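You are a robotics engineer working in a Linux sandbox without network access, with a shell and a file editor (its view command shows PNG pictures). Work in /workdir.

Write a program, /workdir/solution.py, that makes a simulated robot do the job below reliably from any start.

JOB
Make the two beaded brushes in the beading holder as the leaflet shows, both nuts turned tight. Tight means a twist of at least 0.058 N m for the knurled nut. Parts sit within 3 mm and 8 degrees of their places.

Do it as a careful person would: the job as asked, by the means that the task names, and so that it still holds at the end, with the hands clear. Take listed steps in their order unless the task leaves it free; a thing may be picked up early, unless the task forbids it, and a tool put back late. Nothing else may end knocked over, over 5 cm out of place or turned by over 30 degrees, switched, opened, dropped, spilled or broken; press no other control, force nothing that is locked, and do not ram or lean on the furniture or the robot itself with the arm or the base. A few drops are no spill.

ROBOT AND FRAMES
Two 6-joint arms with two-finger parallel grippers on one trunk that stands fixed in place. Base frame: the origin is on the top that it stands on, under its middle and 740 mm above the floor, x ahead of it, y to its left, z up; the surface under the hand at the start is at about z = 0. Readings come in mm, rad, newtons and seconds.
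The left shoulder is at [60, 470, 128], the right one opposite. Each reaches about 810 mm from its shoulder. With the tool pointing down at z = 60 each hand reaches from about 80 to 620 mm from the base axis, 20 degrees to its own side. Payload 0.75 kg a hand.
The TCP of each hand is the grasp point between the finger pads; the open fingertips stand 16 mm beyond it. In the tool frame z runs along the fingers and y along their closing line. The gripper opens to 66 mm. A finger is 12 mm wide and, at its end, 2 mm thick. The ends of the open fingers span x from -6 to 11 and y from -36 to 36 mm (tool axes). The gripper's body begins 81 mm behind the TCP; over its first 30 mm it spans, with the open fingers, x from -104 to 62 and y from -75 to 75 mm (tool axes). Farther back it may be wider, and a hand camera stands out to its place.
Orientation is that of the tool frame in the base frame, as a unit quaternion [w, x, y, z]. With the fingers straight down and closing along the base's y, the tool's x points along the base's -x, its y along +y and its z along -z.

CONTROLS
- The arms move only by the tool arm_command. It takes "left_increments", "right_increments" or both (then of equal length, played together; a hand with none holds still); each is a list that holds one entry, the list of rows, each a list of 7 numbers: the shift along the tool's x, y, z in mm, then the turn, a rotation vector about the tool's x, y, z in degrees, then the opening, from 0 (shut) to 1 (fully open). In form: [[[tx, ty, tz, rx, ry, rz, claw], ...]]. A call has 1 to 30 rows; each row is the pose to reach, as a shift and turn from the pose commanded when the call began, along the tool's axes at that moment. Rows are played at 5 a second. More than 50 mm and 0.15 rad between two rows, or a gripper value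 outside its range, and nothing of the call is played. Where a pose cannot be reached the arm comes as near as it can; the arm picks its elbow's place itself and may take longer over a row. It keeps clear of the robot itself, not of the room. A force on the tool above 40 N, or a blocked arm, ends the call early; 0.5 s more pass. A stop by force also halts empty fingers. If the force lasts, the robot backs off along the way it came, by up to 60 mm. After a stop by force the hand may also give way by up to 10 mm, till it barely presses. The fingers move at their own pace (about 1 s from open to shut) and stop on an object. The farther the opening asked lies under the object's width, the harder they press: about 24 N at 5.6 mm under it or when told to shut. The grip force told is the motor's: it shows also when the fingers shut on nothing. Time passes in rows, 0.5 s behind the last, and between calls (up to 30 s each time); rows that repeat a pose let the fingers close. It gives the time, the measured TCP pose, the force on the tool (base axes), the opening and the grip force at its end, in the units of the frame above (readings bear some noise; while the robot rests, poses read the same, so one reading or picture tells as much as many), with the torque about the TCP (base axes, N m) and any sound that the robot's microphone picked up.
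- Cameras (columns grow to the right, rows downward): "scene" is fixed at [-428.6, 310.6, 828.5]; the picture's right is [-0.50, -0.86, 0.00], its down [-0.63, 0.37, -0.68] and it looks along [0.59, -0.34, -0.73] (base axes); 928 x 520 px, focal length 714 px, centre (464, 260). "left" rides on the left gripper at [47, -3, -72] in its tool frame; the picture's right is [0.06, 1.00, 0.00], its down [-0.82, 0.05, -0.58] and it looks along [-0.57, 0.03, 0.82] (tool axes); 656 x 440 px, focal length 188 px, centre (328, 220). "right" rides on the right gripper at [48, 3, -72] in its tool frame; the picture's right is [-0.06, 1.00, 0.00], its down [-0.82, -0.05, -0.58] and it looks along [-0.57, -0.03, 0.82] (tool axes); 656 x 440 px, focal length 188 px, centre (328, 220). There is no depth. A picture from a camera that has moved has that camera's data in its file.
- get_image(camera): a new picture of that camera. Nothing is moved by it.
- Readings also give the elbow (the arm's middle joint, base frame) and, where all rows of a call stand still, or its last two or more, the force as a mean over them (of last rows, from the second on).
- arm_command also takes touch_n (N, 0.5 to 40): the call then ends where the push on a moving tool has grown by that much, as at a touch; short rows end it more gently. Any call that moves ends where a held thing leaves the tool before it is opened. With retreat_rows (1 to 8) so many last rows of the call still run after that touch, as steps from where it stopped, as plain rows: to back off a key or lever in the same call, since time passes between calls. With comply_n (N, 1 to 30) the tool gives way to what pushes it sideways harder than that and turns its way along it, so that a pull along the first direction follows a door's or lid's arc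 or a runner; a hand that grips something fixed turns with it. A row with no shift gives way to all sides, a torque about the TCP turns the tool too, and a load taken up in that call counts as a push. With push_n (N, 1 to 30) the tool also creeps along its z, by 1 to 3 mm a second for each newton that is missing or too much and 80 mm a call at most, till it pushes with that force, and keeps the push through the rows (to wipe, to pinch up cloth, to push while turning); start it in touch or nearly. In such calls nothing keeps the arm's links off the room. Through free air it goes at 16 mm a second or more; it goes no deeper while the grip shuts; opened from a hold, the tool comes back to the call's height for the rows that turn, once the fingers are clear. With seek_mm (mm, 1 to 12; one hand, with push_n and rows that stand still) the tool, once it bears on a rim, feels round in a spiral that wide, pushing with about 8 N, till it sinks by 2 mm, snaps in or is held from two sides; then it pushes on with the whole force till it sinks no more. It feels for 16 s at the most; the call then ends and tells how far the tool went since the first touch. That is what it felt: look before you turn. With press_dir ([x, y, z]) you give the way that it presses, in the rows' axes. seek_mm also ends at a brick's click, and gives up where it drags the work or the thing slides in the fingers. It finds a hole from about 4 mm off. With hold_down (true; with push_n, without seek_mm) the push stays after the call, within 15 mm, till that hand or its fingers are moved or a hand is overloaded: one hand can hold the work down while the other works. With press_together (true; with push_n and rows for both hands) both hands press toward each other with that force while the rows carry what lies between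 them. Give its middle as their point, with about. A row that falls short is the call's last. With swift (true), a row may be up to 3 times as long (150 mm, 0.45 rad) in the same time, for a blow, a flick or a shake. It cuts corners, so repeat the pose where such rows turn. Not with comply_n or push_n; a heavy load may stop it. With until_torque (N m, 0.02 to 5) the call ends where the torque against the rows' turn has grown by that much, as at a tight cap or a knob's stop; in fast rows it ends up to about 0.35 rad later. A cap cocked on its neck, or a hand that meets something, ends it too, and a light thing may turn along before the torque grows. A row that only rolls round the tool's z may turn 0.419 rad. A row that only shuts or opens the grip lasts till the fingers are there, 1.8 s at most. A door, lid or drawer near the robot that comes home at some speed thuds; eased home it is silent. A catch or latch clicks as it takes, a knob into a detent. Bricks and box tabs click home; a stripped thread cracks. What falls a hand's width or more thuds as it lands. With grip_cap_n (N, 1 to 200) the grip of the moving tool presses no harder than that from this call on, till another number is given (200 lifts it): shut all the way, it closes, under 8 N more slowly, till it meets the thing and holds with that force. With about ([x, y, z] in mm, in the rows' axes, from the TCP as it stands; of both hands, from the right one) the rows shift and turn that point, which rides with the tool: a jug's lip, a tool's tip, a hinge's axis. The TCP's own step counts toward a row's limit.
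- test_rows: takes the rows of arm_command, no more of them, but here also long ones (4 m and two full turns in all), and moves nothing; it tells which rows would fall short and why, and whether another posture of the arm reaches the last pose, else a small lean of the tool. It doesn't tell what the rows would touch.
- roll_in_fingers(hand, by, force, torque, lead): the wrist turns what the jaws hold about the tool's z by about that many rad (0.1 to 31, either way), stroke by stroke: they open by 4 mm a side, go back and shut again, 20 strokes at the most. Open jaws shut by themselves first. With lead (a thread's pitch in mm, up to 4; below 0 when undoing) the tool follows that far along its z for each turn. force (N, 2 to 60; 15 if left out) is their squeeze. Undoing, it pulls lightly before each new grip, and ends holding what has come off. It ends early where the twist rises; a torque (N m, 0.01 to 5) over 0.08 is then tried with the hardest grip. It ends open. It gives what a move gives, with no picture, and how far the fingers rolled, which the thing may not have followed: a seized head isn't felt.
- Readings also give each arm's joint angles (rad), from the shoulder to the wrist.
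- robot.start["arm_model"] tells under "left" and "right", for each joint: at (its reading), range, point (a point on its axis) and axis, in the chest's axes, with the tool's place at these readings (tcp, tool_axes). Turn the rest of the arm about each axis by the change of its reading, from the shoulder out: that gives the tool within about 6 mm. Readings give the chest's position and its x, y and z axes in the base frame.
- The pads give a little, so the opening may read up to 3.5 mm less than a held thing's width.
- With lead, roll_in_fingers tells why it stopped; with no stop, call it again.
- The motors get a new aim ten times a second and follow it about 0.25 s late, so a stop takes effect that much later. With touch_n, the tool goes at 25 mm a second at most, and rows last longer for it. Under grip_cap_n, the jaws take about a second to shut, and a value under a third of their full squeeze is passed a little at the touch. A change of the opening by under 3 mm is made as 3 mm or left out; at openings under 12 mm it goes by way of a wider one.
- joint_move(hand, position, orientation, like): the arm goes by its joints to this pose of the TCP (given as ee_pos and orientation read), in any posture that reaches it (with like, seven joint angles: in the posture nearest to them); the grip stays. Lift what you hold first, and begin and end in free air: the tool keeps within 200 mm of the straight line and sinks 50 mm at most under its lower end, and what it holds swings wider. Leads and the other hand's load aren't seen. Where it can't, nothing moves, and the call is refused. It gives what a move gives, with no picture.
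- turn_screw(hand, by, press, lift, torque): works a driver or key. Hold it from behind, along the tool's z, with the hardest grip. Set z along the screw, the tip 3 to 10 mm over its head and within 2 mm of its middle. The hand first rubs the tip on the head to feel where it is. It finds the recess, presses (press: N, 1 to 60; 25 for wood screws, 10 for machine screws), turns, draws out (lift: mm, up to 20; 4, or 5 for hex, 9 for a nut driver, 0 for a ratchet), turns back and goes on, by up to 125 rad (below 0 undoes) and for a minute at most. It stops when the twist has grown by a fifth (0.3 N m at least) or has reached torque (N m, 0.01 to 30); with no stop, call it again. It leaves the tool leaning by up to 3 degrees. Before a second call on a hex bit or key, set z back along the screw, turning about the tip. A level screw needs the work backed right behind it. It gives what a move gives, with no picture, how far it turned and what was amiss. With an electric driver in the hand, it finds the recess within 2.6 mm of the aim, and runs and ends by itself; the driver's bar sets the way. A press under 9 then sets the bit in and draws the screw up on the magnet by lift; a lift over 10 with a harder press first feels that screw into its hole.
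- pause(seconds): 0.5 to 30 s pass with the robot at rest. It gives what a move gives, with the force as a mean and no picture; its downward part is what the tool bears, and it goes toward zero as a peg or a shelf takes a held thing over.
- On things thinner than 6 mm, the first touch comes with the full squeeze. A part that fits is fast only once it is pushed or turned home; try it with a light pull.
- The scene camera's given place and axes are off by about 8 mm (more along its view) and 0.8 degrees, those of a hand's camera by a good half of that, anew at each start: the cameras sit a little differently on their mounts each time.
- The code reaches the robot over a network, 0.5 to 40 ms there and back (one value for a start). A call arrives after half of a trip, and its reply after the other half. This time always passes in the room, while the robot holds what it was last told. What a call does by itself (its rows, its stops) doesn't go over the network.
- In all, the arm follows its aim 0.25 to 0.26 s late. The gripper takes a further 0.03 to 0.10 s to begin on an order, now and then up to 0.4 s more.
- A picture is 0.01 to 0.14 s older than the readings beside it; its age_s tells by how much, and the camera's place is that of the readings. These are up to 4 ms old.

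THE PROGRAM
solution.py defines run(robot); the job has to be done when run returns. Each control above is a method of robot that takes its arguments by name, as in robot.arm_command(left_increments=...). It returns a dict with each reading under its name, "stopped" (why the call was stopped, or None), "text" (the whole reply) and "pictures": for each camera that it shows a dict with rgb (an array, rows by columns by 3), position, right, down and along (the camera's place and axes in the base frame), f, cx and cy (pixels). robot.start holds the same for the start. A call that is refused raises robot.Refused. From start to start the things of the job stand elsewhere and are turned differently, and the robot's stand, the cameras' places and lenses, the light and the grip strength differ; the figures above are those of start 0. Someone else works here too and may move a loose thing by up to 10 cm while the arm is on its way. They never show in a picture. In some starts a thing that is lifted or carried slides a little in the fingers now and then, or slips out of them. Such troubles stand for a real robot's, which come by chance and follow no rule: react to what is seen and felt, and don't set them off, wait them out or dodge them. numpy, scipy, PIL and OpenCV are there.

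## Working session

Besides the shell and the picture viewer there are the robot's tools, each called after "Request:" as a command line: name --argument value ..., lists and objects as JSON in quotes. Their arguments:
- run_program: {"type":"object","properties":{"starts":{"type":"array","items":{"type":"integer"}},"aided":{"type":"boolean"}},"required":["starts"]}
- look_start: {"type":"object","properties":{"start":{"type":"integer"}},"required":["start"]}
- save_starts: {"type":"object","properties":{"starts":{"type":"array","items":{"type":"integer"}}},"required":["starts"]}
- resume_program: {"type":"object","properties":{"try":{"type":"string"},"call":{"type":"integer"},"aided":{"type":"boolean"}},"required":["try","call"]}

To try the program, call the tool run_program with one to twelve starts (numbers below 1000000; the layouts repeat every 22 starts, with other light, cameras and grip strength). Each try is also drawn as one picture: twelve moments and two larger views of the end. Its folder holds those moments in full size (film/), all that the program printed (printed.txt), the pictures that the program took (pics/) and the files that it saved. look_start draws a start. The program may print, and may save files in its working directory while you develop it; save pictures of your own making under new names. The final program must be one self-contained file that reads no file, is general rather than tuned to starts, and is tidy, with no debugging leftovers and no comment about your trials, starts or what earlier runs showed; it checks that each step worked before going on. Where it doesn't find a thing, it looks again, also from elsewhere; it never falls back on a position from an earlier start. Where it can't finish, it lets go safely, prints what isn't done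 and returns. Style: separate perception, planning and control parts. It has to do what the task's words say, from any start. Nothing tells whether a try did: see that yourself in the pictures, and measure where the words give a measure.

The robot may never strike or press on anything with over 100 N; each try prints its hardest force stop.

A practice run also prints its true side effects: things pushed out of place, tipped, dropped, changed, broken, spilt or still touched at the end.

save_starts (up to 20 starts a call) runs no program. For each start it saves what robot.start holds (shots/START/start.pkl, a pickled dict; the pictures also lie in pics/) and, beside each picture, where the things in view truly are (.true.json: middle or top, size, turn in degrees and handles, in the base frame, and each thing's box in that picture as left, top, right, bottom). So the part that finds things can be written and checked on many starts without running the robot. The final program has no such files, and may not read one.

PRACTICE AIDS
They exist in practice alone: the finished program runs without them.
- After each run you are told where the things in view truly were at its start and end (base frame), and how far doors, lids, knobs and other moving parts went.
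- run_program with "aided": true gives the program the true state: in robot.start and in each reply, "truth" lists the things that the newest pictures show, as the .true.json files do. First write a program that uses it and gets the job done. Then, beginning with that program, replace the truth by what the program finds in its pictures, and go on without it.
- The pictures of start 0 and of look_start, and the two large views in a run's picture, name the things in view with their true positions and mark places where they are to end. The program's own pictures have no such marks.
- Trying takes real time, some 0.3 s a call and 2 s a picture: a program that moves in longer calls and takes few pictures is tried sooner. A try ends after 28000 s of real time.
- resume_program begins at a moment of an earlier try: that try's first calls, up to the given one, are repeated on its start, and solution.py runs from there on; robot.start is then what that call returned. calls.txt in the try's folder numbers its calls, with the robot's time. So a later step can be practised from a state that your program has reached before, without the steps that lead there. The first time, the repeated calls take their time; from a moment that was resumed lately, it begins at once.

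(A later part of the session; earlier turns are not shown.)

```bash
cd /workdir && cat src/64_handling.py
```

```text
# ======================================================================================================
# JOB: handling one thing
# ======================================================================================================

class Lost(Trouble):
    """A thing isn't where it was, or has left the fingers."""


PROBE_OFFSETS = [(0, 0)] * 2 + [(radius * np.cos(angle), radius * np.sin(angle)) for radius, angles in (
    (2.2, (0, 180, 90, 270)), (4.4, (0, 180, 45, 225, 135, 315))) for angle in np.array(angles) * DEG]
STROKE = 5.5


class Handling:
    """Takes a thing with one arm and brings it to a target."""

    def __init__(self, bench, finder, thing, transfer):
        self.bench, self.finder, self.layout = bench, finder, bench.layout
        self.thing, self.kind, self.shape = thing, thing.kind, thing.kind.shape
        self.arm, self.held, self.target = bench.arms[transfer.hand], transfer.held, transfer.target
        self.width = self.view = self.shown = None

    # ---- taking

    def take(self):
        arm, opening = self.arm, self.shape.width + FINGER_ROOM
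        arm.opening = opening + 8
        self.bench.go(arm, arm.chain.solve(shift(z=HOVER) @ self.thing.pose @ inverse(self.held)))
        pose = self.confirm()
        take, floor = pose @ inverse(self.held), self.layout.floor(place(pose))
        space = self.bench.planner.space(arm.name, opening, self.thing)
        if np.isinf(take_costs(space, take[None], floor))[0] or arm.refuses(arm.chain.solve(take[None])):
            raise Interrupted("the way down isn't free")
        arm.opening = opening
        arm.glide(shift(z=12) @ take)
        arm.settle(shift(z=12) @ take, 1.2, 3.0, tries=2)
        arm.glide(take, 0.2)
        if not arm.settle(take, 1.6, 1.3, tries=3) and length(arm.miss(take)) > 4:
            raise Interrupted("the fingers don't get down beside it")
        self.grip(pose, floor)
        arm.glide(shift(z=HOVER) @ take)
        self.check()

    def confirm(self):
        """The thing's pose as the last look before the grasp shows it."""
        view, thing = self.arm.look(), self.thing
        match = find_again(view, thing.kind, thing.pose, self.layout.floor(thing.middle))
        if match is None:
            self.layout.stock.forget(thing)
        self.finder.take_in([view])
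        if match is None:
            raise Lost(f"the {thing.kind.name} isn't where it was")
        thing.pose = match.pose
        return match.pose

    def grip(self, pose, floor):
        """Shuts the fingers on the thing, and looks where it has rolled to between them."""
        arm = self.arm
        self.held = as_gripped(self.held, inverse(arm.tool) @ pose)
        self.layout.stock.forget(self.thing)
        width = arm.grip(0.0)
        if not max(self.shape.width - 5, 1) < width < self.shape.width + 2:
            raise Lost(f"the fingers have missed the {self.kind.name}")
        self.width = width
        self.check()
        match = refit([self.view], self.kind, arm.tool @ self.held, floor)
        if match.outline > 0.45 and self.shape is not BRUSH:
            self.held = as_gripped(self.held, inverse(arm.tool) @ match.pose)

    @property
    def was_taken(self):
        return self.width is not None

    @property
    def is_holding(self):
        return self.was_taken and self.arm.opening == 0 and self.arm.width > 0.45 * self.width

    def feel(self):
        if not self.is_holding:
            raise Lost(f"the {self.kind.name} has slipped out of the fingers")

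    def check(self):
        """Makes sure that the thing is still held, and follows it where it has slid."""
        self.feel()
        self.view = self.arm.look()
        view = self.view.seen_from(self.arm.tool)
        shown = find_held(view, self.kind, self.held)
        if self.shown is None:
            self.shown = shown
        elif shown is not None:
            slide = slide_between(view, self.shape, self.shown, shown)
            if slide is not None:
                print(f"The {self.kind.name} seems to have slid in the fingers.")
                self.held, self.shown = as_gripped(self.held, slide @ self.held), shown
        self.arm.load = load_balls(self.shape, self.held)

    # ---- bringing

    def best_put(self, wrist=None):
        """The tool's pose at the target for the thing as it is held, with the wrist near an angle."""
        arm = self.arm
        space = self.bench.planner.space(arm.name, self.shape.width + RELEASE_ROOM, self.target.side)
        puts, costs = self.target.puts(space, self.held)
        turns = np.abs(np.nan_to_num(arm.chain.mirror * arm.chain.solve(puts)[:, 5]) - (arm.wrist if wrist is None else wrist))
        if np.isinf(costs.min()):
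            raise Trouble(f"the {self.kind.name} lies badly in the fingers")
        return puts[np.argmin(costs + turns * (1.5 if wrist is None else 40))]

    def bring(self, wrist=None):
        """Carries the thing to the top of the straight way down and gives its own pose at that way's end."""
        for _ in range(4):
            put, held = self.best_put(wrist), self.held
            self.bench.go(self.arm, self.arm.chain.solve(shift(z=self.target.descent) @ put))
            self.check()
            if length(gap(held, self.held)[3:]) < 5 * DEG:
                return put @ held
        raise Trouble(f"the {self.kind.name} keeps sliding in the fingers")

    def tool_for(self, pose, height=0.0):
        """The tool's pose that has the thing at a height over a pose."""
        return shift(z=height) @ pose @ inverse(self.held)

    def let_go(self, put):
        """Opens the fingers, wide where there is room so that nothing clings to them, and draws them up."""
        self.arm.grip(self.width + RELEASE_ROOM + (18 if self.target.side else 8 if self.shape is BRUSH else 1))
        self.arm.load = NO_LOAD
        self.arm.glide(shift(z=self.target.descent + 5) @ put, 0.5)

    def set_down(self):
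        goal = self.bring()
        self.arm.glide(self.tool_for(goal, 8))
        self.arm.glide(self.tool_for(goal, 0.3), 0.15, learn=False)
        self.feel()
        self.let_go(self.tool_for(goal))
        self.layout.stock.enter(Thing(self.kind, goal, 1.0, Finder.CLOSE, inspected=True))

    # ---- mounting

    def mount(self, side, level):
        """Puts a brush into its socket, slides a bead down its rod, or starts a nut on it."""
        if self.shape is BRUSH:
            self.slide_home(shift(z=-0.5) @ self.feel_in(self.bring(), HEAD_LENGTH, 22, 15))
        elif self.shape is NUT:
            self.start_nut(side, ROD_TIP - stack_height(side, level))
        else:
            goal = self.in_line(self.bring(), level)
            self.slide_home(shift(z=0.5) @ self.feel_in(goal, ROD_TIP - stack_height(side, level), 9, 5))

    def in_line(self, goal, level):
        """A goal on a rod, corrected across the view by where the last picture shows the part beneath."""
        cover = carry(self.arm.tool @ self.held, 1.15 * self.shape.corners)
        offset, across = self.layout.stack(self.target.side).offset(self.view, level - 1, cover), axis_of(self.arm.tool, Y)
        return shift(*0.8 * (offset @ across) * across) @ goal

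    def feel_in(self, goal, mouth, depth, least):
        """Lowers the thing by a depth past the height at which it meets the socket or the rod, at one
        place after another, till it sinks in by the least depth. Gives the goal that is in line."""
        arm, forward = self.arm, turn(Z, heading(np.cross(axis_of(self.arm.tool, Y), UP)))
        for offset in PROBE_OFFSETS:
            if self.shape is NUT and (slant(-axis_of(self.held, Z)) > 4 * DEG or length(place(self.held)[:2]) > 3):
                break
            aim = shift(*place(forward @ shift(*offset))) @ goal
            arm.glide(self.tool_for(aim, mouth + 6), 0.2)
            arm.settle(self.tool_for(aim, mouth + 6))
            if self.sinks(self.tool_for(aim, mouth), depth, least):
                return aim
            arm.glide(self.tool_for(aim, mouth + 8), 0.2, learn=False)
            self.check()
        arm.glide(self.tool_for(goal, self.target.descent), 0.3, learn=False)
        raise Trouble(f"the {self.kind.name} doesn't go in as it is held")

    def sinks(self, top, depth, least):
        """Whether the tool gets down from a pose by the least depth. One that lags but meets no force is
        sent farther."""
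        for reach in (depth, depth + 4):
            self.arm.glide(shift(z=-reach) @ top, 0.1, learn=False)
            self.feel()
            if self.arm.miss(top)[Z] > least:
                return True
            if self.arm.bears:
                break
        return False

    def slide_home(self, goal):
        put = self.tool_for(goal)
        self.arm.glide(put, 0.25, learn=False)
        if self.arm.miss(put)[Z] < -8:
            self.arm.glide(shift(z=self.target.descent) @ put, 0.3, learn=False)
            raise Trouble(f"the {self.kind.name} sticks on its way down")
        self.let_go(put)

    def start_nut(self, side, tip):
        """Turns the nut onto the thread, and lets go of it only when it holds under a light pull."""
        arm = self.arm
        for _ in range(3):
            self.feel_in(self.in_line(self.bring(wrist=-STROKE / 2), NUT_LEVEL), tip, 7, 2.7)
            arm.roll(STROKE / 2 - arm.wrist, 0.25)
            turned = arm.tool
            if self.finder.lifts_stack(arm, side):
                arm.glide(turned, 0.15, learn=False)
                self.let_go(turned)
                return
            self.check()
            arm.glide(shift(z=22) @ turned, 0.3)
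        raise Trouble("the nut doesn't catch the thread")

    # ---- after a trouble

    def back_off(self):
        """Raises the hand, and puts the thing down in a free place if it is still held."""
        arm = self.arm
        for _ in range(3):
            with suppress(Trouble):
                if not self.is_holding:
                    arm.load = NO_LOAD
                    arm.grip(max(arm.opening, self.shape.width + RELEASE_ROOM))
                self.bench.rise(arm)
                if self.is_holding:
                    self.target = self.bench.planner.refuge(arm.name, self.kind, self.held, arm.tool, self.finder.coverage.shown)
                    self.set_down()
                return
        if self.is_holding:
            self.lower_and_open()

    def lower_and_open(self):
        """Leaves the thing on whatever is right under it."""
        arm, pose = self.arm, self.arm.tool @ self.held
        with suppress(Interrupted):
            arm.glide(shift(z=self.shape.reach_down(pose) - pose[Z, 3]) @ arm.tool, 0.12, learn=False, touch_n=12)
        self.finder.miss(place(pose))
        self.let_go(arm.tool)
```

```bash
cd /workdir && cat src/66_nut.py src/68_job.py
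```

```text
# ======================================================================================================
# JOB: turning what is on a rod
# ======================================================================================================

class Screwing:
    """Turns the nut on one brush. The brush turns along with it, as far as its socket lets it."""
    AIMED_TWIST = 1.8 * TIGHT_TWIST
    FINE_STEP = 0.08
    OPENING = NUT.width + 19

    def __init__(self, bench, finder, side):
        self.bench, self.finder, self.side = bench, finder, side
        hand, self.centre = bench.planner.screwing_arm(side)
        self.arm, self.friction = bench.arms[hand], None

    def tool_at(self, wrist):
        """The upright tool round the nut, with the wrist at an angle."""
        posture = self.arm.chain.solve(self.centre)
        posture[5] = self.arm.chain.mirror * wrist
        return self.arm.chain.tool(posture)

    @contextmanager
    def at_nut(self):
        """Has the hand round the nut for a while."""
        arm = self.arm
        arm.opening = self.OPENING
        self.bench.go(arm, arm.chain.solve(shift(z=HOVER) @ self.tool_at(0.0)))
        if self.friction is None:
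            self.friction = np.mean([self.step() for _ in range(8)][1:])
        try:
            arm.glide(self.tool_at(arm.wrist), 0.3)
            yield
        finally:
            self.let_go()

    def let_go(self):
        """Opens the fingers wide and draws them up, once it is sure that the nut doesn't cling to one."""
        arm, down = self.arm, self.arm.tool
        for opening in (50.0, FULL_OPENING):
            arm.grip(opening)
            if not self.finder.lifts_stack(arm, self.side):
                break
            arm.glide(down, 0.15, learn=False)
        arm.glide(shift(z=HOVER) @ down)

    def step(self):
        """Turns on a little and gives the twist then, with the wrist's friction in it."""
        self.arm.roll(self.FINE_STEP)
        return self.arm.twist()

    def regrip(self, wrist):
        arm = self.arm
        arm.grip(self.OPENING)
        arm.restore_aim()
        arm.roll(wrist - arm.wrist)
        arm.settle(self.tool_at(wrist), 0.7, 1.2)
        if not NUT.width - 4 < arm.grip(0.0) < NUT.width + 2:
            raise Trouble("the fingers don't find the nut")

    def stroke(self):
        """One long stroke; tells whether it met resistance."""
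        self.regrip(-STROKE / 2)
        try:
            self.arm.roll(STROKE, 0.25, until_torque=0.04)
        except Interrupted:
            return True
        return False

    def fine_stroke(self):
        """Turns on in small steps; tells whether the twist has got to its aim."""
        self.regrip(-1.5)
        twists = []
        for _ in range(32):
            twists.append(self.step() - self.friction)
            if len(twists) > 2 and np.mean(twists[-3:]) > self.AIMED_TWIST:
                return True
        return False

    def tighten(self, is_down=False, yaw=None):
        """Runs the nut down and tightens it. That leaves the brush at its clockwise stop, unless a yaw is
        given to turn it back to."""
        with self.at_nut():
            for number in range(12):
                if ((is_down and number == 0) or self.stroke()) and self.fine_stroke():
                    if yaw is not None:
                        self.arm.roll(-SOCKET_PLAY - self.AIMED_TWIST / WRIST_STIFFNESS - yaw, 0.1)
                    return
            raise Trouble("the nut doesn't get tight")

    def loosen(self, stop):
        """Frees the beads, and leaves the brush at the stop that has this yaw."""
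        with self.at_nut():
            self.regrip(1.0)
            self.arm.roll(-2.0, 0.15)
            if stop < 0:
                self.arm.roll(2 * SOCKET_PLAY + 0.15, 0.1)


class Squaring:
    """Sets a finished brush and its cube square with the holder. The brush's head is hidden, so its yaw
    is told by how far the cube has turned since the brush stood at its stop. A small skew between the two
    is shared. For a larger one the cube is turned on the rod under a loosened nut, with the brush at the
    stop toward which the cube drags it."""
    GOOD, SHARED = 5 * DEG, 7 * DEG

    def __init__(self, screwing):
        self.screwing, self.bench, self.finder, self.side = screwing, screwing.bench, screwing.finder, screwing.side

    def run(self):
        """Begins with the brush at its clockwise stop; tells whether both have ended square."""
        for attempt in range(4):
            if attempt:
                self.screwing.tighten(is_down=True)
            on_rod = self.square_on_rod()
            self.screwing.tighten(is_down=True, yaw=np.clip(-on_rod / 2, -self.GOOD, self.GOOD))
            skew = self.finder.cube_skew(self.side)
            if max(abs(skew), abs(skew - on_rod)) < self.GOOD + attempt * 0.5 * DEG:
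                return True
        return False

    def square_on_rod(self):
        """Gives the skew that is left between the cube and the brush."""
        for attempt in range(3):
            on_rod = wrap(self.finder.cube_skew(self.side) + SOCKET_PLAY, 90 * DEG)
            if abs(on_rod) < self.SHARED or attempt == 2 or not self.turn_back(on_rod):
                return on_rod
            self.screwing.tighten(is_down=True)

    def turn_back(self, on_rod):
        """Turns the cube back by its skew against the brush, in stages where one arm can't do it all.
        Tells whether it was turned."""
        stop, is_loose, is_turned = -np.sign(on_rod) * SOCKET_PLAY, False, False
        for _ in range(3):
            transfer = self.bench.planner.cube_turning(self.side, stop + on_rod, stop)
            if transfer is None:
                break
            if not is_loose:
                self.screwing.loosen(stop)
                is_loose = True
            if not self.turn_cube(transfer):
                break
            on_rod, is_turned = gap(self.bench.layout.station, transfer.target.poses[0])[3 + Z] - stop, True
            if abs(on_rod) < 4 * DEG:
                break
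        return is_turned

    def turn_cube(self, transfer):
        """Tells whether the arm could get to the cube."""
        arm, take = self.bench.arms[transfer.hand], transfer.take
        arm.opening = SIDE_OPENING
        try:
            self.bench.go(arm, arm.chain.solve(shift(z=SIDE_HOVER) @ take))
        except Interrupted:
            return False
        try:
            arm.glide(shift(z=10) @ take)
            arm.glide(take, 0.2)
            arm.settle(take, 0.8, 1.2)
            arm.grip(CUBE.width - 4)
            arm.glide(transfer.put, 0.15, learn=False)
        finally:
            arm.grip(SIDE_OPENING)
            arm.glide(shift(z=SIDE_HOVER) @ arm.tool)
        return True
# ======================================================================================================
# JOB: the leaflet's steps
# ======================================================================================================

class Job:
    ATTEMPTS = 16

    def __init__(self, robot):
        self.bench, self.finder = Bench(robot), None
        self.to_do, self.faults = list(STEPS), []

    @property
    def layout(self):
        return self.bench.layout

    def run(self):
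        self.prepare()
        self.build()

    def prepare(self):
        self.finder = Finder(self.bench, self.bench.survey())
        self.clear_round_holder()

    def build(self):
        while self.to_do:
            self.do_step(*self.to_do[0])
            self.to_do.pop(0)
        self.faults += [f"the {side} brush doesn't stand in the holder with its nut on"
                        for side in RECIPE if not self.finder.is_mounted(side, NUT_LEVEL)]

    def clear_round_holder(self):
        """Moves the parts to a roomier place that the rods would hem in."""
        planner, steps = self.bench.planner, {RECIPE[side][level]: (side, level) for side, level in STEPS if level}
        tries_left = dict.fromkeys(steps, 5)

        def is_due(thing):
            return thing and tries_left.get(thing.kind) and planner.is_hemmed_in(thing)

        while True:
            while self.finder.search(radius=140):
                pass
            seen = next(filter(is_due, self.layout.stock.things), None)
            if seen is None:
                return
            thing = self.finder.inspect(seen)
            if is_due(thing):
                self.move(thing, planner.relay(thing, *steps[thing.kind], self.finder.coverage.shown), None)
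            tries_left[seen.kind] -= 1

    def do_step(self, side, level):
        self.bring_to_seat(side, level)
        if level == NUT_LEVEL:
            self.fasten(side)

    def bring_to_seat(self, side, level):
        kind, self.bench.planner.shunned = RECIPE[side][level], []
        for _ in range(self.ATTEMPTS):
            thing = self.finder.locate(kind)
            transfer = self.bench.planner.next_move(thing, side, level, self.finder.coverage.shown)
            if self.move(thing, transfer, (side, level)) and self.is_seated(side, level, self.bench.arms[transfer.hand].look()):
                return
        raise Trouble(f"the {kind.name} can't be brought to its place")

    def move(self, thing, transfer, step):
        """Carries out a transfer; tells whether the thing may have got to its seat."""
        if transfer is None:
            thing.inspected = False
            return False
        handling, side = Handling(self.bench, self.finder, thing, transfer), transfer.target.side
        try:
            handling.take()
            if side:
                handling.mount(*step)
            else:
                handling.set_down()
            return side is not None
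        except Trouble as trouble:
            print(f"Trouble with the {thing.kind.name}: {trouble}.")
            has_left, spot = handling.was_taken and not handling.is_holding, place(handling.arm.tool)
            if has_left or isinstance(trouble, Lost):
                self.finder.miss(spot)
            else:
                self.bench.planner.shunned.append(transfer.take)
            handling.back_off()
            return has_left and side is not None and length((spot - place(self.layout.seat(*step)))[:2]) < 40

    def is_seated(self, side, level, view=None):
        """Looks whether a part is at its seat, and takes note of that."""
        self.layout.levels[side] = level + 1
        if self.finder.is_mounted(side, level, view):
            return True
        self.layout.levels[side] = max(level, 1)
        self.finder.miss(place(self.layout.seat(side, level)))
        return False

    def fasten(self, side):
        """Tightens a nut that sits on its rod, with the cube under it square."""
        for attempt in range(4):
            screwing = Screwing(self.bench, self.finder, side)
            try:
                screwing.tighten()
                if attempt == 3 or not Squaring(screwing).run():
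                    self.faults.append(f"the {side} brush or its cube may not be square with the holder")
                return
            except Trouble as trouble:
                print(f"Trouble with the {side} nut: {trouble}.")
                if not self.is_seated(side, NUT_LEVEL):
                    self.bring_to_seat(side, NUT_LEVEL)
        raise Trouble(f"the {side} nut can't be tightened")

    def withdraw(self):
        """Takes the hands clear of the work."""
        for arm in sorted(self.bench.arms.values(), key=self.bench.is_parked) if self.layout else ():
            try:
                self.bench.park(arm)
            except Interrupted:
                with suppress(Interrupted):
                    self.bench.rise(arm)

    def report(self):
        left = [f"{RECIPE[side][level].name} ({side})" for side, level in self.to_do] + self.faults
        return "Not done: " + "; ".join(left) + "." if left else "Both brushes are made."


def run(robot):
    job = Job(robot)
    try:
        job.run()
    except Trouble as trouble:
        print(f"Giving up: {trouble}.")
    job.withdraw()
    print(job.report())
```

```bash
cd /workdir && cat src/00_head.py src/10_facts.py
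```

```text
"""Makes the two beaded brushes in the beading holder.

Parts of this file:
  GEOMETRY    poses and simple solids
  FACTS       sizes of the things, and the leaflet's recipe
  KINEMATICS  the arm's model and its calibration
  PERCEPTION  finding the station, the leaflet, the parts and what a hand holds
  PLANNING    clearance, paths and grasps
  CONTROL     moving the arms
  JOB         the steps of the leaflet, each one checked

Lengths are in mm and angles in rad. A pose is a 4 x 4 matrix; most functions take stacks of them.
"""
import itertools
from contextlib import contextmanager, suppress
from copy import copy
from dataclasses import dataclass, field, replace
from functools import cached_property

import cv2
import numpy as np
from scipy import ndimage
from scipy.sparse.csgraph import dijkstra
from scipy.spatial.transform import Rotation


class Trouble(Exception):
    """A step has not worked."""


# ======================================================================================================
# GEOMETRY
# ======================================================================================================

X, Y, Z = 0, 1, 2
DEG = np.pi / 180
UP = np.array([0.0, 0.0, 1.0])


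def shift(x=0.0, y=0.0, z=0.0):
    """The pose that is only shifted."""
    offset = np.stack(np.broadcast_arrays(x, y, z), axis=-1)
    pose = np.tile(np.eye(4), offset.shape[:-1] + (1, 1))
    pose[..., :3, 3] = offset
    return pose


def turn(axis, angle):
    """The pose that is only turned about the x, y or z axis."""
    pose = shift(np.zeros(np.shape(angle)))
    i, j = (axis + 1) % 3, (axis + 2) % 3
    pose[..., i, i] = pose[..., j, j] = np.cos(angle)
    pose[..., j, i] = np.sin(angle)
    pose[..., i, j] = -np.sin(angle)
    return pose


def on_table(x, y, yaw, z=0.0):
    return shift(x, y, z) @ turn(Z, yaw)


def nudge(step):
    """The pose given by six numbers: a shift and a rotation vector."""
    step = np.asarray(step, float)
    pose = shift(step[..., 0], step[..., 1], step[..., 2])
    turns = Rotation.from_rotvec(step[..., 3:].reshape(-1, 3)).as_matrix()
    pose[..., :3, :3] = turns.reshape(step.shape[:-1] + (3, 3))
    return pose


def gap(first, second):
    """The six numbers that nudge the first pose into the second."""
    between = inverse(first) @ second
    turns = Rotation.from_matrix(between[..., :3, :3].reshape(-1, 3, 3)).as_rotvec()
    return np.concatenate([place(between), turns.reshape(between.shape[:-2] + (3,))], axis=-1)


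def inverse(pose):
    result = np.array(pose)
    result[..., :3, :3] = np.swapaxes(pose[..., :3, :3], -1, -2)
    result[..., :3, 3] = -np.einsum("...ij,...j->...i", result[..., :3, :3], place(pose))
    return result


def place(pose):
    return pose[..., :3, 3]


def axis_of(pose, axis):
    return pose[..., :3, axis]


def carry(pose, points):
    """Points that are given in the frame of a pose, in the frame that the pose is given in."""
    return np.asarray(points, float) @ np.swapaxes(pose[..., :3, :3], -1, -2) + place(pose)[..., None, :]


def length(vectors):
    return np.linalg.norm(vectors, axis=-1)


def unit(vectors):
    return vectors / np.maximum(length(vectors), 1e-9)[..., None]


def wrap(angle, period=2 * np.pi):
    return (angle + period / 2) % period - period / 2


def heading(vectors):
    return np.arctan2(vectors[..., 1], vectors[..., 0])


def slant(vectors):
    """The angle between unit vectors and the vertical."""
    return np.arccos(np.clip(vectors[..., 2], -1, 1))


def pointing(position, direction):
    """A pose whose z axis has this direction and whose y axis is level."""
    return on_table(*position[:2], heading(direction), position[2]) @ turn(Y, slant(unit(direction)))


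def grid(*axes):
    """All combinations of the given values, one in each row."""
    return np.stack(np.meshgrid(*map(np.atleast_1d, axes), indexing="ij"), axis=-1).reshape(-1, len(axes)) * 1.0


def slopes(function, values, step=1e-4):
    """The value of a function that takes stacks of vectors, and its Jacobian."""
    results = function(values + np.vstack([np.zeros(len(values)), step * np.eye(len(values))]))
    return results[0], np.moveaxis(results[1:] - results[0], 0, -1) / step


@dataclass
class Solid:
    """A box, or a cylinder about its z axis, given by its middle and its half sizes."""
    name: str
    pose: np.ndarray
    half: tuple
    round: bool = False

    def moved(self, pose):
        return replace(self, pose=pose @ self.pose)


def block(name, x, y, size, bottom=0.0):
    return Solid(name, shift(x, y, bottom + size[2] / 2), tuple(np.divide(size, 2)))


def cylinder(name, start, end, radius):
    start, end = np.array(start, float), np.array(end, float)
    return Solid(name, pointing((start + end) / 2, end - start), (radius, radius, length(end - start) / 2), True)


def distances(solids, points):
    """How far the points lie outside each solid; the solids run along the last axis."""
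    inward = inverse(np.array([solid.pose for solid in solids])).astype(np.float32)
    half = np.array([solid.half for solid in solids], np.float32)
    is_round = np.array([solid.round for solid in solids])
    flat = np.asarray(points, np.float32).reshape(-1, 3)
    x, y, z = (np.abs(flat @ inward[:, k, :3].T + inward[:, k, 3]) for k in (X, Y, Z))
    x[:, is_round], y[:, is_round] = np.sqrt(x[:, is_round] ** 2 + y[:, is_round] ** 2), 0
    x, y, z = x - half[:, X], y - half[:, Y], z - half[:, Z]
    outside = np.sqrt(np.maximum(x, 0) ** 2 + np.maximum(y, 0) ** 2 + np.maximum(z, 0) ** 2)
    inside = np.minimum(np.maximum(np.maximum(x, y), z), 0)
    return (outside + inside).reshape(np.shape(points)[:-1] + (len(solids),))
# ======================================================================================================
# FACTS
# ======================================================================================================

# The station: the holder, the pin board and the brush rest. Its frame lies on the table under the
# holder's middle; seen from the holder's label, x points away and y to the left.
HOLDER_TOP = 67.6
HOLDER = block("holder", 0, 0, (59.8, 169.7, HOLDER_TOP))
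BOARD = block("board", 0, 275, (109.6, 269.2, 8))
REST = block("rest", 12.3, -235, (144.8, 149.7, 5.2))
WOODWORK = (HOLDER, BOARD, REST)
SOCKET_SIZE = (16.8, 27.8)
SOCKET_Y = {"left": 42.0, "right": -42.0}
FITTINGS = (
    [block("bracket", 0, y, (22, 20, 6)) for y in (-95, 95)]
    + [cylinder("pin", (x, 275 + y, 8), (x, 275 + y, 17), 1.5) for x, y in grid((-29, 29), np.arange(-108, 109, 54))]
    + [block("notch", 53, y, (10, 18, 28)) for y in (-197, -273)]
)

# Round the station: the part of the table that the parts lie on, and a fence that keeps the arms off the room.
WORK_X, WORK_Y = (-300, 340), (-560, 640)
FENCE = [block("fence", 0, y, (2000, 60, 1200)) for y in (-830, 830)] + [block("fence", 600, 0, (60, 2000, 1200))]

# The leaflet stands like an easel. Its frame lies under its middle, and its face looks toward -x.
# Its drawings of the holder are given by y and the way up the face, then by their width and height.
LEAFLET_DRAWINGS = (
    [(152, 237, 78, 38), (102, 39, 80, 40), (-100, 51, 146, 54)]
    + [(y, 213, 60, 26) for y in (52, -48, -149)] + [(y, 121, 60, 26) for y in (152, 52, -49)]
)
LEAFLET_WIDTH, LEAFLET_DEPTH, LEAFLET_HEIGHT, LEAFLET_LEAN = 420.0, 193.0, 265.0, 26 * DEG
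LEAFLET_SLOPE = LEAFLET_HEIGHT / np.cos(LEAFLET_LEAN)
LEAFLET_FOOT = shift(-LEAFLET_DEPTH / 2) @ turn(Y, LEAFLET_LEAN)
LEAFLET = (
    Solid("leaflet", LEAFLET_FOOT @ shift(10, 0, LEAFLET_SLOPE / 2), (10, LEAFLET_WIDTH / 2, LEAFLET_SLOPE / 2)),
    block("leaflet", 62, 0, (70, LEAFLET_WIDTH, LEAFLET_HEIGHT)),
    block("leaflet", 20, 0, (130, LEAFLET_WIDTH, 100)),
)

# The robot's own post, in the base frame, and the foot of an arm, about its shoulder.
POST = (
    cylinder("post", (0, 0, 0), (0, 0, 36), 51),
    cylinder("post", (3, 0, 0), (3, 0, 100), 38),
    cylinder("post", (10, 0, 90), (-160, 0, 570), 21),
)
ARM_FOOT = (
    cylinder("foot", (0, 0, 0), (0, 0, 25), 110),
    cylinder("foot", (0, 0, 0), (0, 0, 85), 98),
    cylinder("foot", (0, 0, 0), (0, 0, 155), 62),
    block("foot", -130, 0, (130, 96, 55)),
)

FULL_OPENING = 66.0
FINGERTIP = np.array([4.0, 0.0, 16.0])


def rings(*profile, squash=1.0):
    """Corners of a turned body about z, from pairs of radius and z; squash narrows it along x."""
    angles = np.linspace(0, 2 * np.pi, 28, endpoint=False)
    return np.vstack([np.c_[r * squash * np.cos(angles), r * np.sin(angles), np.full(len(angles), z)] for r, z in profile])


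@dataclass(frozen=True, eq=False)
class Shape:
    """A thing made of convex pieces, with its bore or rod along z. Width is what the fingers span;
    mouths are the ends of z at which a bore opens."""
    width: float
    height: float
    pieces: tuple
    mouths: tuple = (-1, 1)

    @cached_property
    def corners(self):
        return np.vstack(self.pieces)

    def reach_down(self, pose):
        """How far it reaches below its frame's origin."""
        return -(pose[..., 2, :3] @ self.corners.T).min(axis=-1)

    def resting(self, turns, x, y, floor):
        """Poses, turned like these, in which it touches a level floor."""
        return shift(x, y, floor + self.reach_down(turns)) @ turns


ROUND = Shape(21, 18, (rings(*[(np.sqrt(10.4 ** 2 - z ** 2), z) for z in np.linspace(-9, 9, 11)]),))
DISC = Shape(24, 10, (rings((10.6, -5), (11.8, -3.4), (11.8, 3.4), (10.6, 5)),))
BARREL = Shape(17, 20, (rings(*[(8.5 - 0.022 * z ** 2, z) for z in np.linspace(-10, 10, 7)]),))
CUBE = Shape(16, 16, (np.vstack([grid(*[(-h, h) for h in half]) for half in np.eye(3) + 6.9]),))
NUT = Shape(17, 17, (rings((8.2, -8.5), (8.5, -7.5), (8.5, 3), (6.5, 6.8), (1.5, 8.5)),), mouths=(-1,))
BORE_RADIUS, BORE_MOUTH_DEPTH = 2.7, 1.0

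# A brush's frame has the rod along z and the head wide along y; in a socket it is level with the holder's top.
COLLAR_TOP, ROD_TIP, HEAD_LENGTH = 4.4, 76.0, 59.0
BRISTLES = rings((12.8, -26.5), (13.3, -42), (11.5, -52), (7.5, -57), (3, -HEAD_LENGTH), squash=0.58)
FERRULE = rings((13.2, -26.5), (13.2, 1.4), squash=0.6)
COLLAR = rings((13.5, 1.4), (13.5, COLLAR_TOP))
ROD = rings((2, COLLAR_TOP), (2, ROD_TIP))
BRUSH = Shape(4, ROD_TIP + HEAD_LENGTH, (BRISTLES, FERRULE, COLLAR, ROD), mouths=())
BRISTLES_MIDDLE = -41.0
BRUSH_LYING = turn(Y, 83 * DEG)
CRADLES = shift(-1.5, np.array([-197, -273]), 26) @ turn(Y, np.pi / 2) @ turn(Z, 2 * DEG)
SOCKET_PLAY = 11 * DEG

TIGHT_TWIST = 0.058
WRIST_STIFFNESS = 1.45

# Tints as ranges of hue (degrees) and of strength, measured from the table's colour; see chroma().
TINTS = {
    "wood": ((-47, -19), (0.24, 0.57)), "pale": ((-8, 75), (0.09, 0.3)), "golden": ((-88, -49), (0.33, 2)),
    "pink": ((11, 34), (0.33, 0.9)), "purple": ((45, 75), (0.38, 2)), "blue": ((95, 130), (0.35, 2)),
    "teal": ((155, 195), (0.3, 2)), "green": ((-145, -110), (0.3, 2)), "red": ((-12, 9), (0.7, 2)),
    "brown": ((-19, 2), (0.27, 0.5)),
}


@dataclass(frozen=True, eq=False)
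class Kind:
    """A sort of loose thing, with a tint for each piece of its shape."""
    name: str
    shape: Shape
    tints: tuple

    @property
    def tint(self):
        return self.tints[0]

    def pieces_seen_from(self, eye):
        """A silver wall mirrors the table, so that only the end that faces the eye stands out."""
        if self.shape is DISC and self.tint == "pale" and abs(unit(eye)[Z]) > 0.5:
            return (DISC.corners[DISC.corners[:, Z] * eye[Z] > 0],)
        return self.shape.pieces


KINDS = {name: Kind(name, shape, tuple(tints.split())) for name, shape, tints in (
    ("pink round bead", ROUND, "pink"), ("blue round bead", ROUND, "blue"), ("red round bead", ROUND, "red"),
    ("gold disc bead", DISC, "golden"), ("silver disc bead", DISC, "pale"),
    ("white cube bead", CUBE, "pale"), ("teal cube bead", CUBE, "teal"), ("green cube bead", CUBE, "green"),
    ("purple barrel bead", BARREL, "purple"), ("yellow barrel bead", BARREL, "golden"),
    ("knurled nut", NUT, "golden"),
    ("pink blush brush", BRUSH, "pink pale pale pale"), ("brown contour brush", BRUSH, "brown golden golden pale"))}

# The leaflet's steps: what goes into or onto each socket, from the bottom up. Cubes end square with the holder.
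RECIPE = {side: [KINDS[name] for name in names] for side, names in {
    "left": ("pink blush brush", "pink round bead", "gold disc bead", "white cube bead", "purple barrel bead", "knurled nut"),
    "right": ("brown contour brush", "teal cube bead", "yellow barrel bead", "silver disc bead", "blue round bead", "knurled nut"),
}.items()}
NUT_LEVEL = 5
STEPS = [(side, level) for level in range(NUT_LEVEL + 1) for side in RECIPE]
CUBE_LEVELS = {side: [kind.shape for kind in kinds].index(CUBE) for side, kinds in RECIPE.items()}


def stack_height(side, level):
    """How high the parts below a level reach over the holder's top."""
    return COLLAR_TOP + sum(kind.shape.height for kind in RECIPE[side][1:level])


def seat(side, level):
    """Where a part belongs, in the station's frame."""
    height = stack_height(side, level) + RECIPE[side][level].shape.height / 2 if level else 0.0
    return shift(0, SOCKET_Y[side], HOLDER_TOP + height)
```

```bash
cd /workdir && cat src/34_parts.py src/35_stack.py
```

```text
# ======================================================================================================
# PERCEPTION: fitting shapes to pictures
# ======================================================================================================

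class Silhouette:
    """The convex outline of one piece of a shape in a picture."""

    def __init__(self, corners, pixels, tint, depth):
        hull = cv2.convexHull(pixels.astype(np.float32), returnPoints=False)[:, 0]
        loop = np.r_[hull, hull[0]]
        sides = np.diff(pixels[loop], axis=0)
        self.loop, self.tint, self.depth = corners[loop], tint, depth
        self.normals = unit(sides)[:, ::-1] * (1, -1)
        self.limits = np.sum(self.normals * pixels[hull], axis=1)
        self.run = np.r_[0, np.cumsum(length(sides))]

    def marks(self):
        """Points spread evenly along it, in the shape's frame, with the outward normals in the picture."""
        count = int(np.clip(self.run[-1] / 2, 24, 70))
        along = (np.arange(count) + 0.5) / count * self.run[-1]
        points = np.stack([np.interp(along, self.run, column) for column in self.loop.T], axis=-1)
        return points, self.normals[np.searchsorted(self.run, along) - 1]

    def covers(self, pixels):
        return (pixels @ self.normals.T - self.limits).max(axis=1) < 1


def outline(view, kind, pose, covers=()):
    """For each piece of a thing: its tint, the points of its outline that no nearer piece hides and no
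    like piece surrounds, their pixels, and their normals. Covers are the corners of pieces in front of it."""
    eye, silhouettes = place(inverse(pose) @ view.pose), []
    in_front = [Silhouette(corners, view.project(corners), None, -np.inf) for corners in covers]
    for corners, tint in zip(kind.pieces_seen_from(eye), kind.tints):
        pixels = view.project(carry(pose, corners))
        if not np.isnan(pixels).any():
            depth = np.abs(corners[:, Z].mean() - eye[Z]) - np.ptp(corners[:, Z]) / 2
            silhouettes.append(Silhouette(corners, pixels, tint, depth))
    for own in silhouettes:
        points, normals = own.marks()
        pixels = view.project(carry(pose, points))
        free = view.shows(pixels, 3)
        for other in silhouettes + in_front:
            if other is not own and (other.depth < own.depth or other.tint == own.tint):
                free &= ~other.covers(pixels + normals)
        if free.any():
            yield own.tint, points[free], pixels[free], normals[free]


def contrast(first, second):
    """How much two colours differ; tint counts more than shade."""
    change = first - second
    along = np.sum(change * unit(first + second), axis=-1)
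    return np.sqrt((0.3 * along) ** 2 + np.maximum(np.sum(change ** 2, axis=-1) - along ** 2, 0))


def outline_edges(view, tint, pixels, normals, reach):
    """Offsets from an outline to the edges at which a thing stands out from the table or the wood, or
    else at which its tint ends; and which of the outline's points are not lost to the black robot."""
    offsets, (inner, before, after, outer) = profiles(view, pixels, normals, reach)
    inner, outer, strength = Colours(inner), Colours(outer), contrast(before, after)
    stands_out = (length(inner.tint - outer.tint) > 0.07) | (inner.light > 1.25 * outer.light)
    on_backdrop = best_edges(offsets, strength, stands_out & outer.backdrop & (inner.light > 20), 2.0)
    on_clutter = best_edges(offsets, strength, inner.are(tint) & ~outer.are(tint) & ~outer.black, 3.0)
    open_to_view = ~outer.black[:, len(offsets) // 2]
    return np.where(open_to_view, np.where(np.isnan(on_backdrop), on_clutter, on_backdrop), np.nan), open_to_view


def find_bore(view, pixel, radius, reach):
    """The darkest spot of a bore's size near a pixel, and how dark it is against its surround (0 to 1)."""
    steps = np.arange(-np.ceil(reach + 2.5 * radius), np.ceil(reach + 2.5 * radius) + 0.1, 0.5)
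    offsets = grid(steps, steps).reshape(len(steps), len(steps), 2)
    light = sample(view.colour, pixel + offsets).max(axis=-1)
    size = 2 * int(2.4 * radius) + 1
    closed = cv2.morphologyEx(light, cv2.MORPH_CLOSE, cv2.getStructuringElement(cv2.MORPH_ELLIPSE, (size + 6, size + 6)))
    depth = 1 - (light + 5) / (closed + 5)
    smooth = cv2.GaussianBlur(depth, (0, 0), radius) * (length(offsets) <= reach)
    peak = np.unravel_index(np.argmax(smooth), smooth.shape)
    middle = offsets[peak]
    for _ in range(3):
        weights = np.clip(depth / (smooth[peak] + 1e-6) - 0.35, 0, 0.4) * (length(offsets - middle) < 1.5 * radius) + 1e-9
        middle = np.tensordot(weights, offsets, 2) / weights.sum()
    return pixel + middle, float(smooth[peak])


@dataclass
class End:
    """The end of a part that faces a camera, and the darkest spot that the picture shows near it."""
    view: View
    point: np.ndarray
    has_bore: bool
    pixel: np.ndarray
    darkness: float

    @classmethod
    def seen(cls, view, shape, pose, reach):
        facing = axis_of(pose, Z) @ unit(view.eye - place(pose))
        point = np.sign(facing) * (shape.height / 2 - BORE_MOUTH_DEPTH) * UP
        pixel = view.project(carry(pose, [point]))[0]
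        if shape is BRUSH or abs(facing) < 0.45 or not view.shows(pixel):
            return None
        radius = BORE_RADIUS * view.focal / length(place(pose) - view.eye)
        return cls(view, point, np.sign(facing) in shape.mouths, *find_bore(view, pixel, radius, reach))

    def miss(self, pose):
        return self.view.project(carry(pose, [self.point]))[..., 0, :] - self.pixel

    def support(self, pose):
        dark = np.clip((self.darkness - 0.25) / 0.2, -1, 1)
        return (dark if length(self.miss(pose)) < 2 else -1.0) if self.has_bore else -dark


def displaced(pose, steps):
    """A pose shifted, and turned about its own middle, along the axes of the frame it is given in."""
    return shift(*place(pose)) @ nudge(steps) @ shift(*-place(pose)) @ pose


@dataclass
class Match:
    """How a kind of thing fits the pictures: its pose, the share of its outline that lies on edges, and
    the support for its bore being where the pose has it, from -1 to 1."""
    kind: Kind
    pose: np.ndarray
    outline: float = 0.0
    bore: float = 0.0

    @property
    def score(self):
        return self.outline + 0.3 * self.bore

    @property
    def is_likely(self):
        """A clear bore makes up for an outline that is partly lost, as it is on a wall that mirrors the table."""
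        return self.outline + 0.15 * max(self.bore, 0) > 0.3


def fit_shape(views, kind, pose, spread, floor=None, reaches=(6, 3, 2), covers=()):
    """Moves a thing until it fits the pictures. Spread tells how far the pose may be off; a thing that
    rests on a floor keeps in touch with that height."""
    values, prior, shape = np.zeros(6), np.diag(np.array(spread, float) ** -2), kind.shape
    for reach in reaches:
        current, edges, open_count = displaced(pose, values), [], 0
        for view in views:
            for tint, points, pixels, normals in outline(view, kind, current, covers):
                found, open_to_view = outline_edges(view, tint, pixels, normals, reach)
                good, open_count = np.isfinite(found), open_count + open_to_view.sum()
                edges.append((view, points[good], (pixels + found[:, None] * normals)[good], normals[good]))
        edge_count = sum(len(edge[1]) for edge in edges)
        if edge_count < 4:
            return Match(kind, pose)
        ends = [end for end in (End.seen(view, shape, current, reach + 1) for view in views) if end]

        def residuals(steps):
            poses = displaced(pose, steps)
            rows = [np.sum((view.project(carry(poses, points)) - pixels) * normals, axis=-1)
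                    for view, points, pixels, normals in edges]
            rows += [np.tile(end.miss(poses), 5) for end in ends if end.has_bore and end.darkness > 0.3]
            if floor is not None:
                rows.append(np.tile((place(poses)[:, Z] - shape.reach_down(poses) - floor)[:, None], 30))
            return np.concatenate(rows, axis=-1)

        values, errors, _ = robust_fit(residuals, values, prior, 0.3 * reach, rounds=3)
    pose = displaced(pose, values)
    on_edges = np.exp(-0.5 * (errors[:edge_count] / 0.7) ** 2).sum()
    return Match(kind, pose, on_edges / (open_count + 4), sum(end.support(pose) for end in ends) / max(len(ends), 1))


def inner_points(corners):
    """Points well inside a piece."""
    middle = corners.mean(axis=0)
    return middle + (corners[::max(len(corners) // 24, 1)] - middle) * 0.7


def tint_share(views, kind, poses, piece=0):
    """How much of a piece of a thing shows its tint where these poses have it."""
    points = carry(poses, inner_points(kind.shape.pieces[piece]))
    shown = sum(sample(view.tinted(kind.tints[piece]), view.project(points)).sum(axis=-1) for view in views)
    return shown / (sum(sample(~view.colours.black, view.project(points)).sum(axis=-1) for view in views) + 3)


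# ======================================================================================================
# PERCEPTION: telling loose things apart
# ======================================================================================================

def is_upright(kind, pose):
    """Whether a part stands ready to go onto a rod."""
    return max(-mouth * pose[Z, Z] for mouth in kind.shape.mouths or (0,)) > np.cos(6 * DEG)


def standing_turns(shape):
    if shape is NUT:
        return turn(Y, np.array([0, np.pi]))
    return turn(Z, np.arange(0, 90, 22.5) * DEG if shape is CUBE else np.zeros(1))


def lying_turns(shape):
    return turn(Z, np.arange(0, 360 if shape is NUT else 180, 22.5) * DEG) @ turn(Y, np.pi / 2)


def leaning_turns(shape):
    return turn(Z, np.arange(0, 360, 45) * DEG) @ turn(Y, 30 * DEG)


def refit(views, kind, pose, floor):
    """Fits a thing anew that is known to lie about so. Only what leans on something may change its slant."""
    shape, slanting = kind.shape, 3 * DEG < np.arcsin(min(abs(pose[Z, Z]), 1)) < 87 * DEG
    if shape is BRUSH:
        return fit_shape(views, kind, pose, (5, 5, 0.3, 0.004, 0.004, 0.1), None, (8, 5, 3, 2))
    spin = 0.3 if shape is CUBE or abs(pose[Z, Z]) < 0.99 else 0.001
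    if slanting:
        return fit_shape(views, kind, pose, (5, 5, 3, 0.3, 0.3, spin))
    return fit_shape(views, kind, pose, (5, 5, 1, 0.003, 0.003, spin), floor)


def golden_support(views, match):
    """How far the colour inside a golden part speaks for its kind: the yellow bead is plain and vivid."""
    if match.kind.tint != "golden":
        return 0.0
    inside = carry(match.pose, inner_points(match.kind.shape.corners))
    tints = chroma(np.vstack([sample(view.colour, view.project(inside)) for view in views]))
    yellowness = (-np.median(tints.sum(axis=1)) - 0.45) / 0.1
    return 0.1 * np.clip(yellowness, -1, 1) * (1 if match.kind.shape is BARREL else -1)


def identify_part(views, tint, spot, floor):
    """The match that explains best what lies at a place: standing, lying or, with several views, leaning."""
    kinds = [kind for kind in KINDS.values() if kind.tint == tint and kind.shape is not BRUSH]
    stances = [(standing_turns, 0, 0.06), (lying_turns, 0, 0.0)] + [(leaning_turns, 2, -0.12)] * (len(views) > 1)
    ranked = []
    for turns_of, raised, favour in stances:
        for kind in kinds:
            for pose in kind.shape.resting(turns_of(kind.shape), spot[X], spot[Y], floor + raised):
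                match = refit(views, kind, pose, floor)
                upside_down = match.pose[Z, Z] < -0.9
                ranked.append((match.score + golden_support(views, match) + favour - 0.2 * upside_down, match))
        best = max(ranked, key=lambda entry: entry[0])[1]
        if best.outline > 0.5 and best.bore > 0.5 and (best.kind.shape is not NUT or turns_of is lying_turns):
            break
    return best


def identify_brush(views, kind, spot, floor, cradles):
    """The best match of a brush whose bristles are at a place, in a cradle or lying on the floor."""
    turns = turn(Z, np.arange(0, 360, 8) * DEG) @ BRUSH_LYING
    ferrules = spot - BRISTLES_MIDDLE * axis_of(turns, Z)
    poses = np.concatenate([cradles, BRUSH.resting(turns, ferrules[:, X], ferrules[:, Y], floor)])
    shares = np.minimum(tint_share(views, kind, poses, 0), 1.5 * tint_share(views, kind, poses, 1))
    shares[:len(cradles)] *= 1.3 * (length(carry(cradles, [BRISTLES_MIDDLE * UP])[:, 0] - spot) < 45)
    notches = carry(cradles, [55 * UP])[:, 0]
    shares[len(cradles):] *= length((carry(poses[len(cradles):], [55 * UP]) - notches)[..., :2]).min(axis=1) > 16
    matches = {i: refit(views, kind, poses[i], floor) for i in np.argsort(-shares)[:3] if shares[i] > 0.3}
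    best = max(matches, key=lambda i: matches[i].outline + 0.15 * (i < len(cradles)), default=None)
    return matches.get(best, Match(kind, poses[0]))


def is_certain(match, view_count):
    """Whether a match needs no further view: standing beads show at once, all else takes more."""
    if match is None or match.outline < 0.45:
        return False
    if match.kind.shape is BRUSH:
        return True
    return is_upright(match.kind, match.pose) and match.bore > 0.3 and view_count > (match.kind.shape is NUT)


def find_again(view, kind, pose, floor):
    """The match of a thing that should lie as it did; None if it doesn't."""
    match = refit([view], kind, pose, floor)
    return match if match.outline > 0.5 or (match.is_likely and tint_share([view], kind, match.pose) > 0.15) else None


def find_held(view, kind, guess):
    """The pose of a thing that may slide and pivot between the fingers, in the tool frame as the view is;
    None if it can't be made out."""
    spread = (3, 1, 3, 0.02, 0.1, 0.02) if kind.shape is BRUSH else (3, 0.4, 3, 0.01, 0.1, 0.01)
    match = fit_shape([view], kind, guess, spread, None, (8, 5, 3, 2))
    return match.pose if match.outline > 0.4 else None


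def slide_between(view, shape, before, now):
    """The move of a held thing from one fit to another; None if fits differ that much anyway. Depth is
    vague and counts for little, and so does the turn of a bead."""
    first, second = carry(np.array([before, now]), [BRISTLES_MIDDLE / 2 * UP * (shape is BRUSH)])[:, 0]
    ray, turned = unit(first - view.eye), np.eye(4)
    depth = (second - first) @ ray
    across = second - first - depth * ray
    if shape in (NUT, BRUSH):
        turned[:3, :3] = (now @ inverse(before))[:3, :3]
    if length(across) > (2.5 if shape is BRUSH else 1.7) or (shape is NUT and length(gap(before, now)[3:]) > 8 * DEG):
        return shift(*first + across + np.clip(depth / 2, -2.5, 2.5) * ray) @ turned @ shift(*-first)
    return None
# ======================================================================================================
# PERCEPTION: what stands in the holder
# ======================================================================================================

CUBE_YAWS = np.arange(-45, 45, 2) * DEG


@dataclass
class Stack:
    """The brush and the parts on it, at one side of a station."""
    station: np.ndarray
    side: str

    def seat(self, level):
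        return self.station @ seat(self.side, level)

    def shown(self, level):
        """What shows of a thing at its seat: of a brush its collar, and of a bead no bore."""
        kind, piece = RECIPE[self.side][level], 0 if level else 2
        return Kind(kind.name, replace(kind.shape, pieces=(kind.shape.pieces[piece],), mouths=()), (kind.tints[piece],))

    def has(self, view, level):
        """Whether a picture shows this level's part. Gold may glare. Silver and white may look dark or
        glaring, but they hide the golden things and the wood beneath them."""
        kind = self.shown(level)
        pose = fit_shape([view], kind, self.seat(level), (1, 1, 1, 0.003, 0.003, 0.2)).pose
        pixels = view.project(carry(pose, inner_points(kind.shape.corners)))
        colours = Colours(sample(view.colour, pixels))
        if kind.tint == "pale":
            return np.mean(colours.are("golden") | colours.backdrop | colours.black) < 0.3
        return np.mean(colours.are(kind.tint) | ((sample(view.glare, pixels) > 0.5) & (kind.tint == "golden"))) > 0.4

    def offset(self, view, level, cover):
        """How far a picture shows this level's part from its seat; a held thing's corners cover some of it."""
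        match = fit_shape([view], self.shown(level), self.seat(level), (2, 2, 0.3, 0.003, 0.003, 0.2), covers=[cover])
        offset = place(match.pose) - place(self.seat(level))
        return offset * (match.outline > 0.4 and length(offset) < 3.5)

    def comes_along(self, before, after):
        """Whether the beads have moved with the camera from one picture to the next, rather than stayed."""
        foot = place(self.seat(0))
        facing = on_table(*foot[:2], heading(before.eye - foot), foot[Z])
        points = carry(facing, grid(9, (-4, -2, 0, 2, 4), np.arange(0, stack_height(self.side, NUT_LEVEL) - 6, 1.5)))
        colours = sample(before.colour, before.project(points))
        moved, stayed = (contrast(colours, sample(after.colour, view.project(points))).mean() for view in (before, after))
        return moved < stayed

    def cube_support(self, view):
        """For each of CUBE_YAWS, how well a picture's edges bear out the cube's outline, at the place and
        the size that suit it best. The parts above hide some of it."""
        level, support = CUBE_LEVELS[self.side], np.zeros(len(CUBE_YAWS))
        covers = [carry(self.seat(upper), 1.12 * self.shown(upper).shape.corners) for upper in range(level + 1, NUT_LEVEL + 1)]
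        middle, steps = view.project([place(self.seat(level))]), np.arange(-6, 6.1, 0.75)
        moves, sizes = grid(steps, steps)[:, None], np.linspace(0.92, 1.08, 5)[:, None, None, None]
        for k, pose in enumerate(self.seat(level) @ turn(Z, CUBE_YAWS)):
            for _, _, pixels, normals in outline(view, self.shown(level), pose, covers):
                pixels = middle + sizes * (pixels - middle) + moves
                edges = contrast(sample(view.colour, pixels - normals), sample(view.colour, pixels + normals))
                support[k] = np.mean(edges / (edges + 30), axis=-1).max()
        return support

    def cube_skew(self, views):
        """How far the cube is turned from square with the holder, anticlockwise from above; None where
        the pictures leave that open."""
        support = ndimage.gaussian_filter1d(sum(map(self.cube_support, views)), 1.2, mode="wrap")
        if not support.max() > 1.15 * support.min():
            return None
        weights = np.maximum(support - 0.98 * support.max(), 0)
        return np.angle(weights @ np.exp(4j * CUBE_YAWS)) / 4
```

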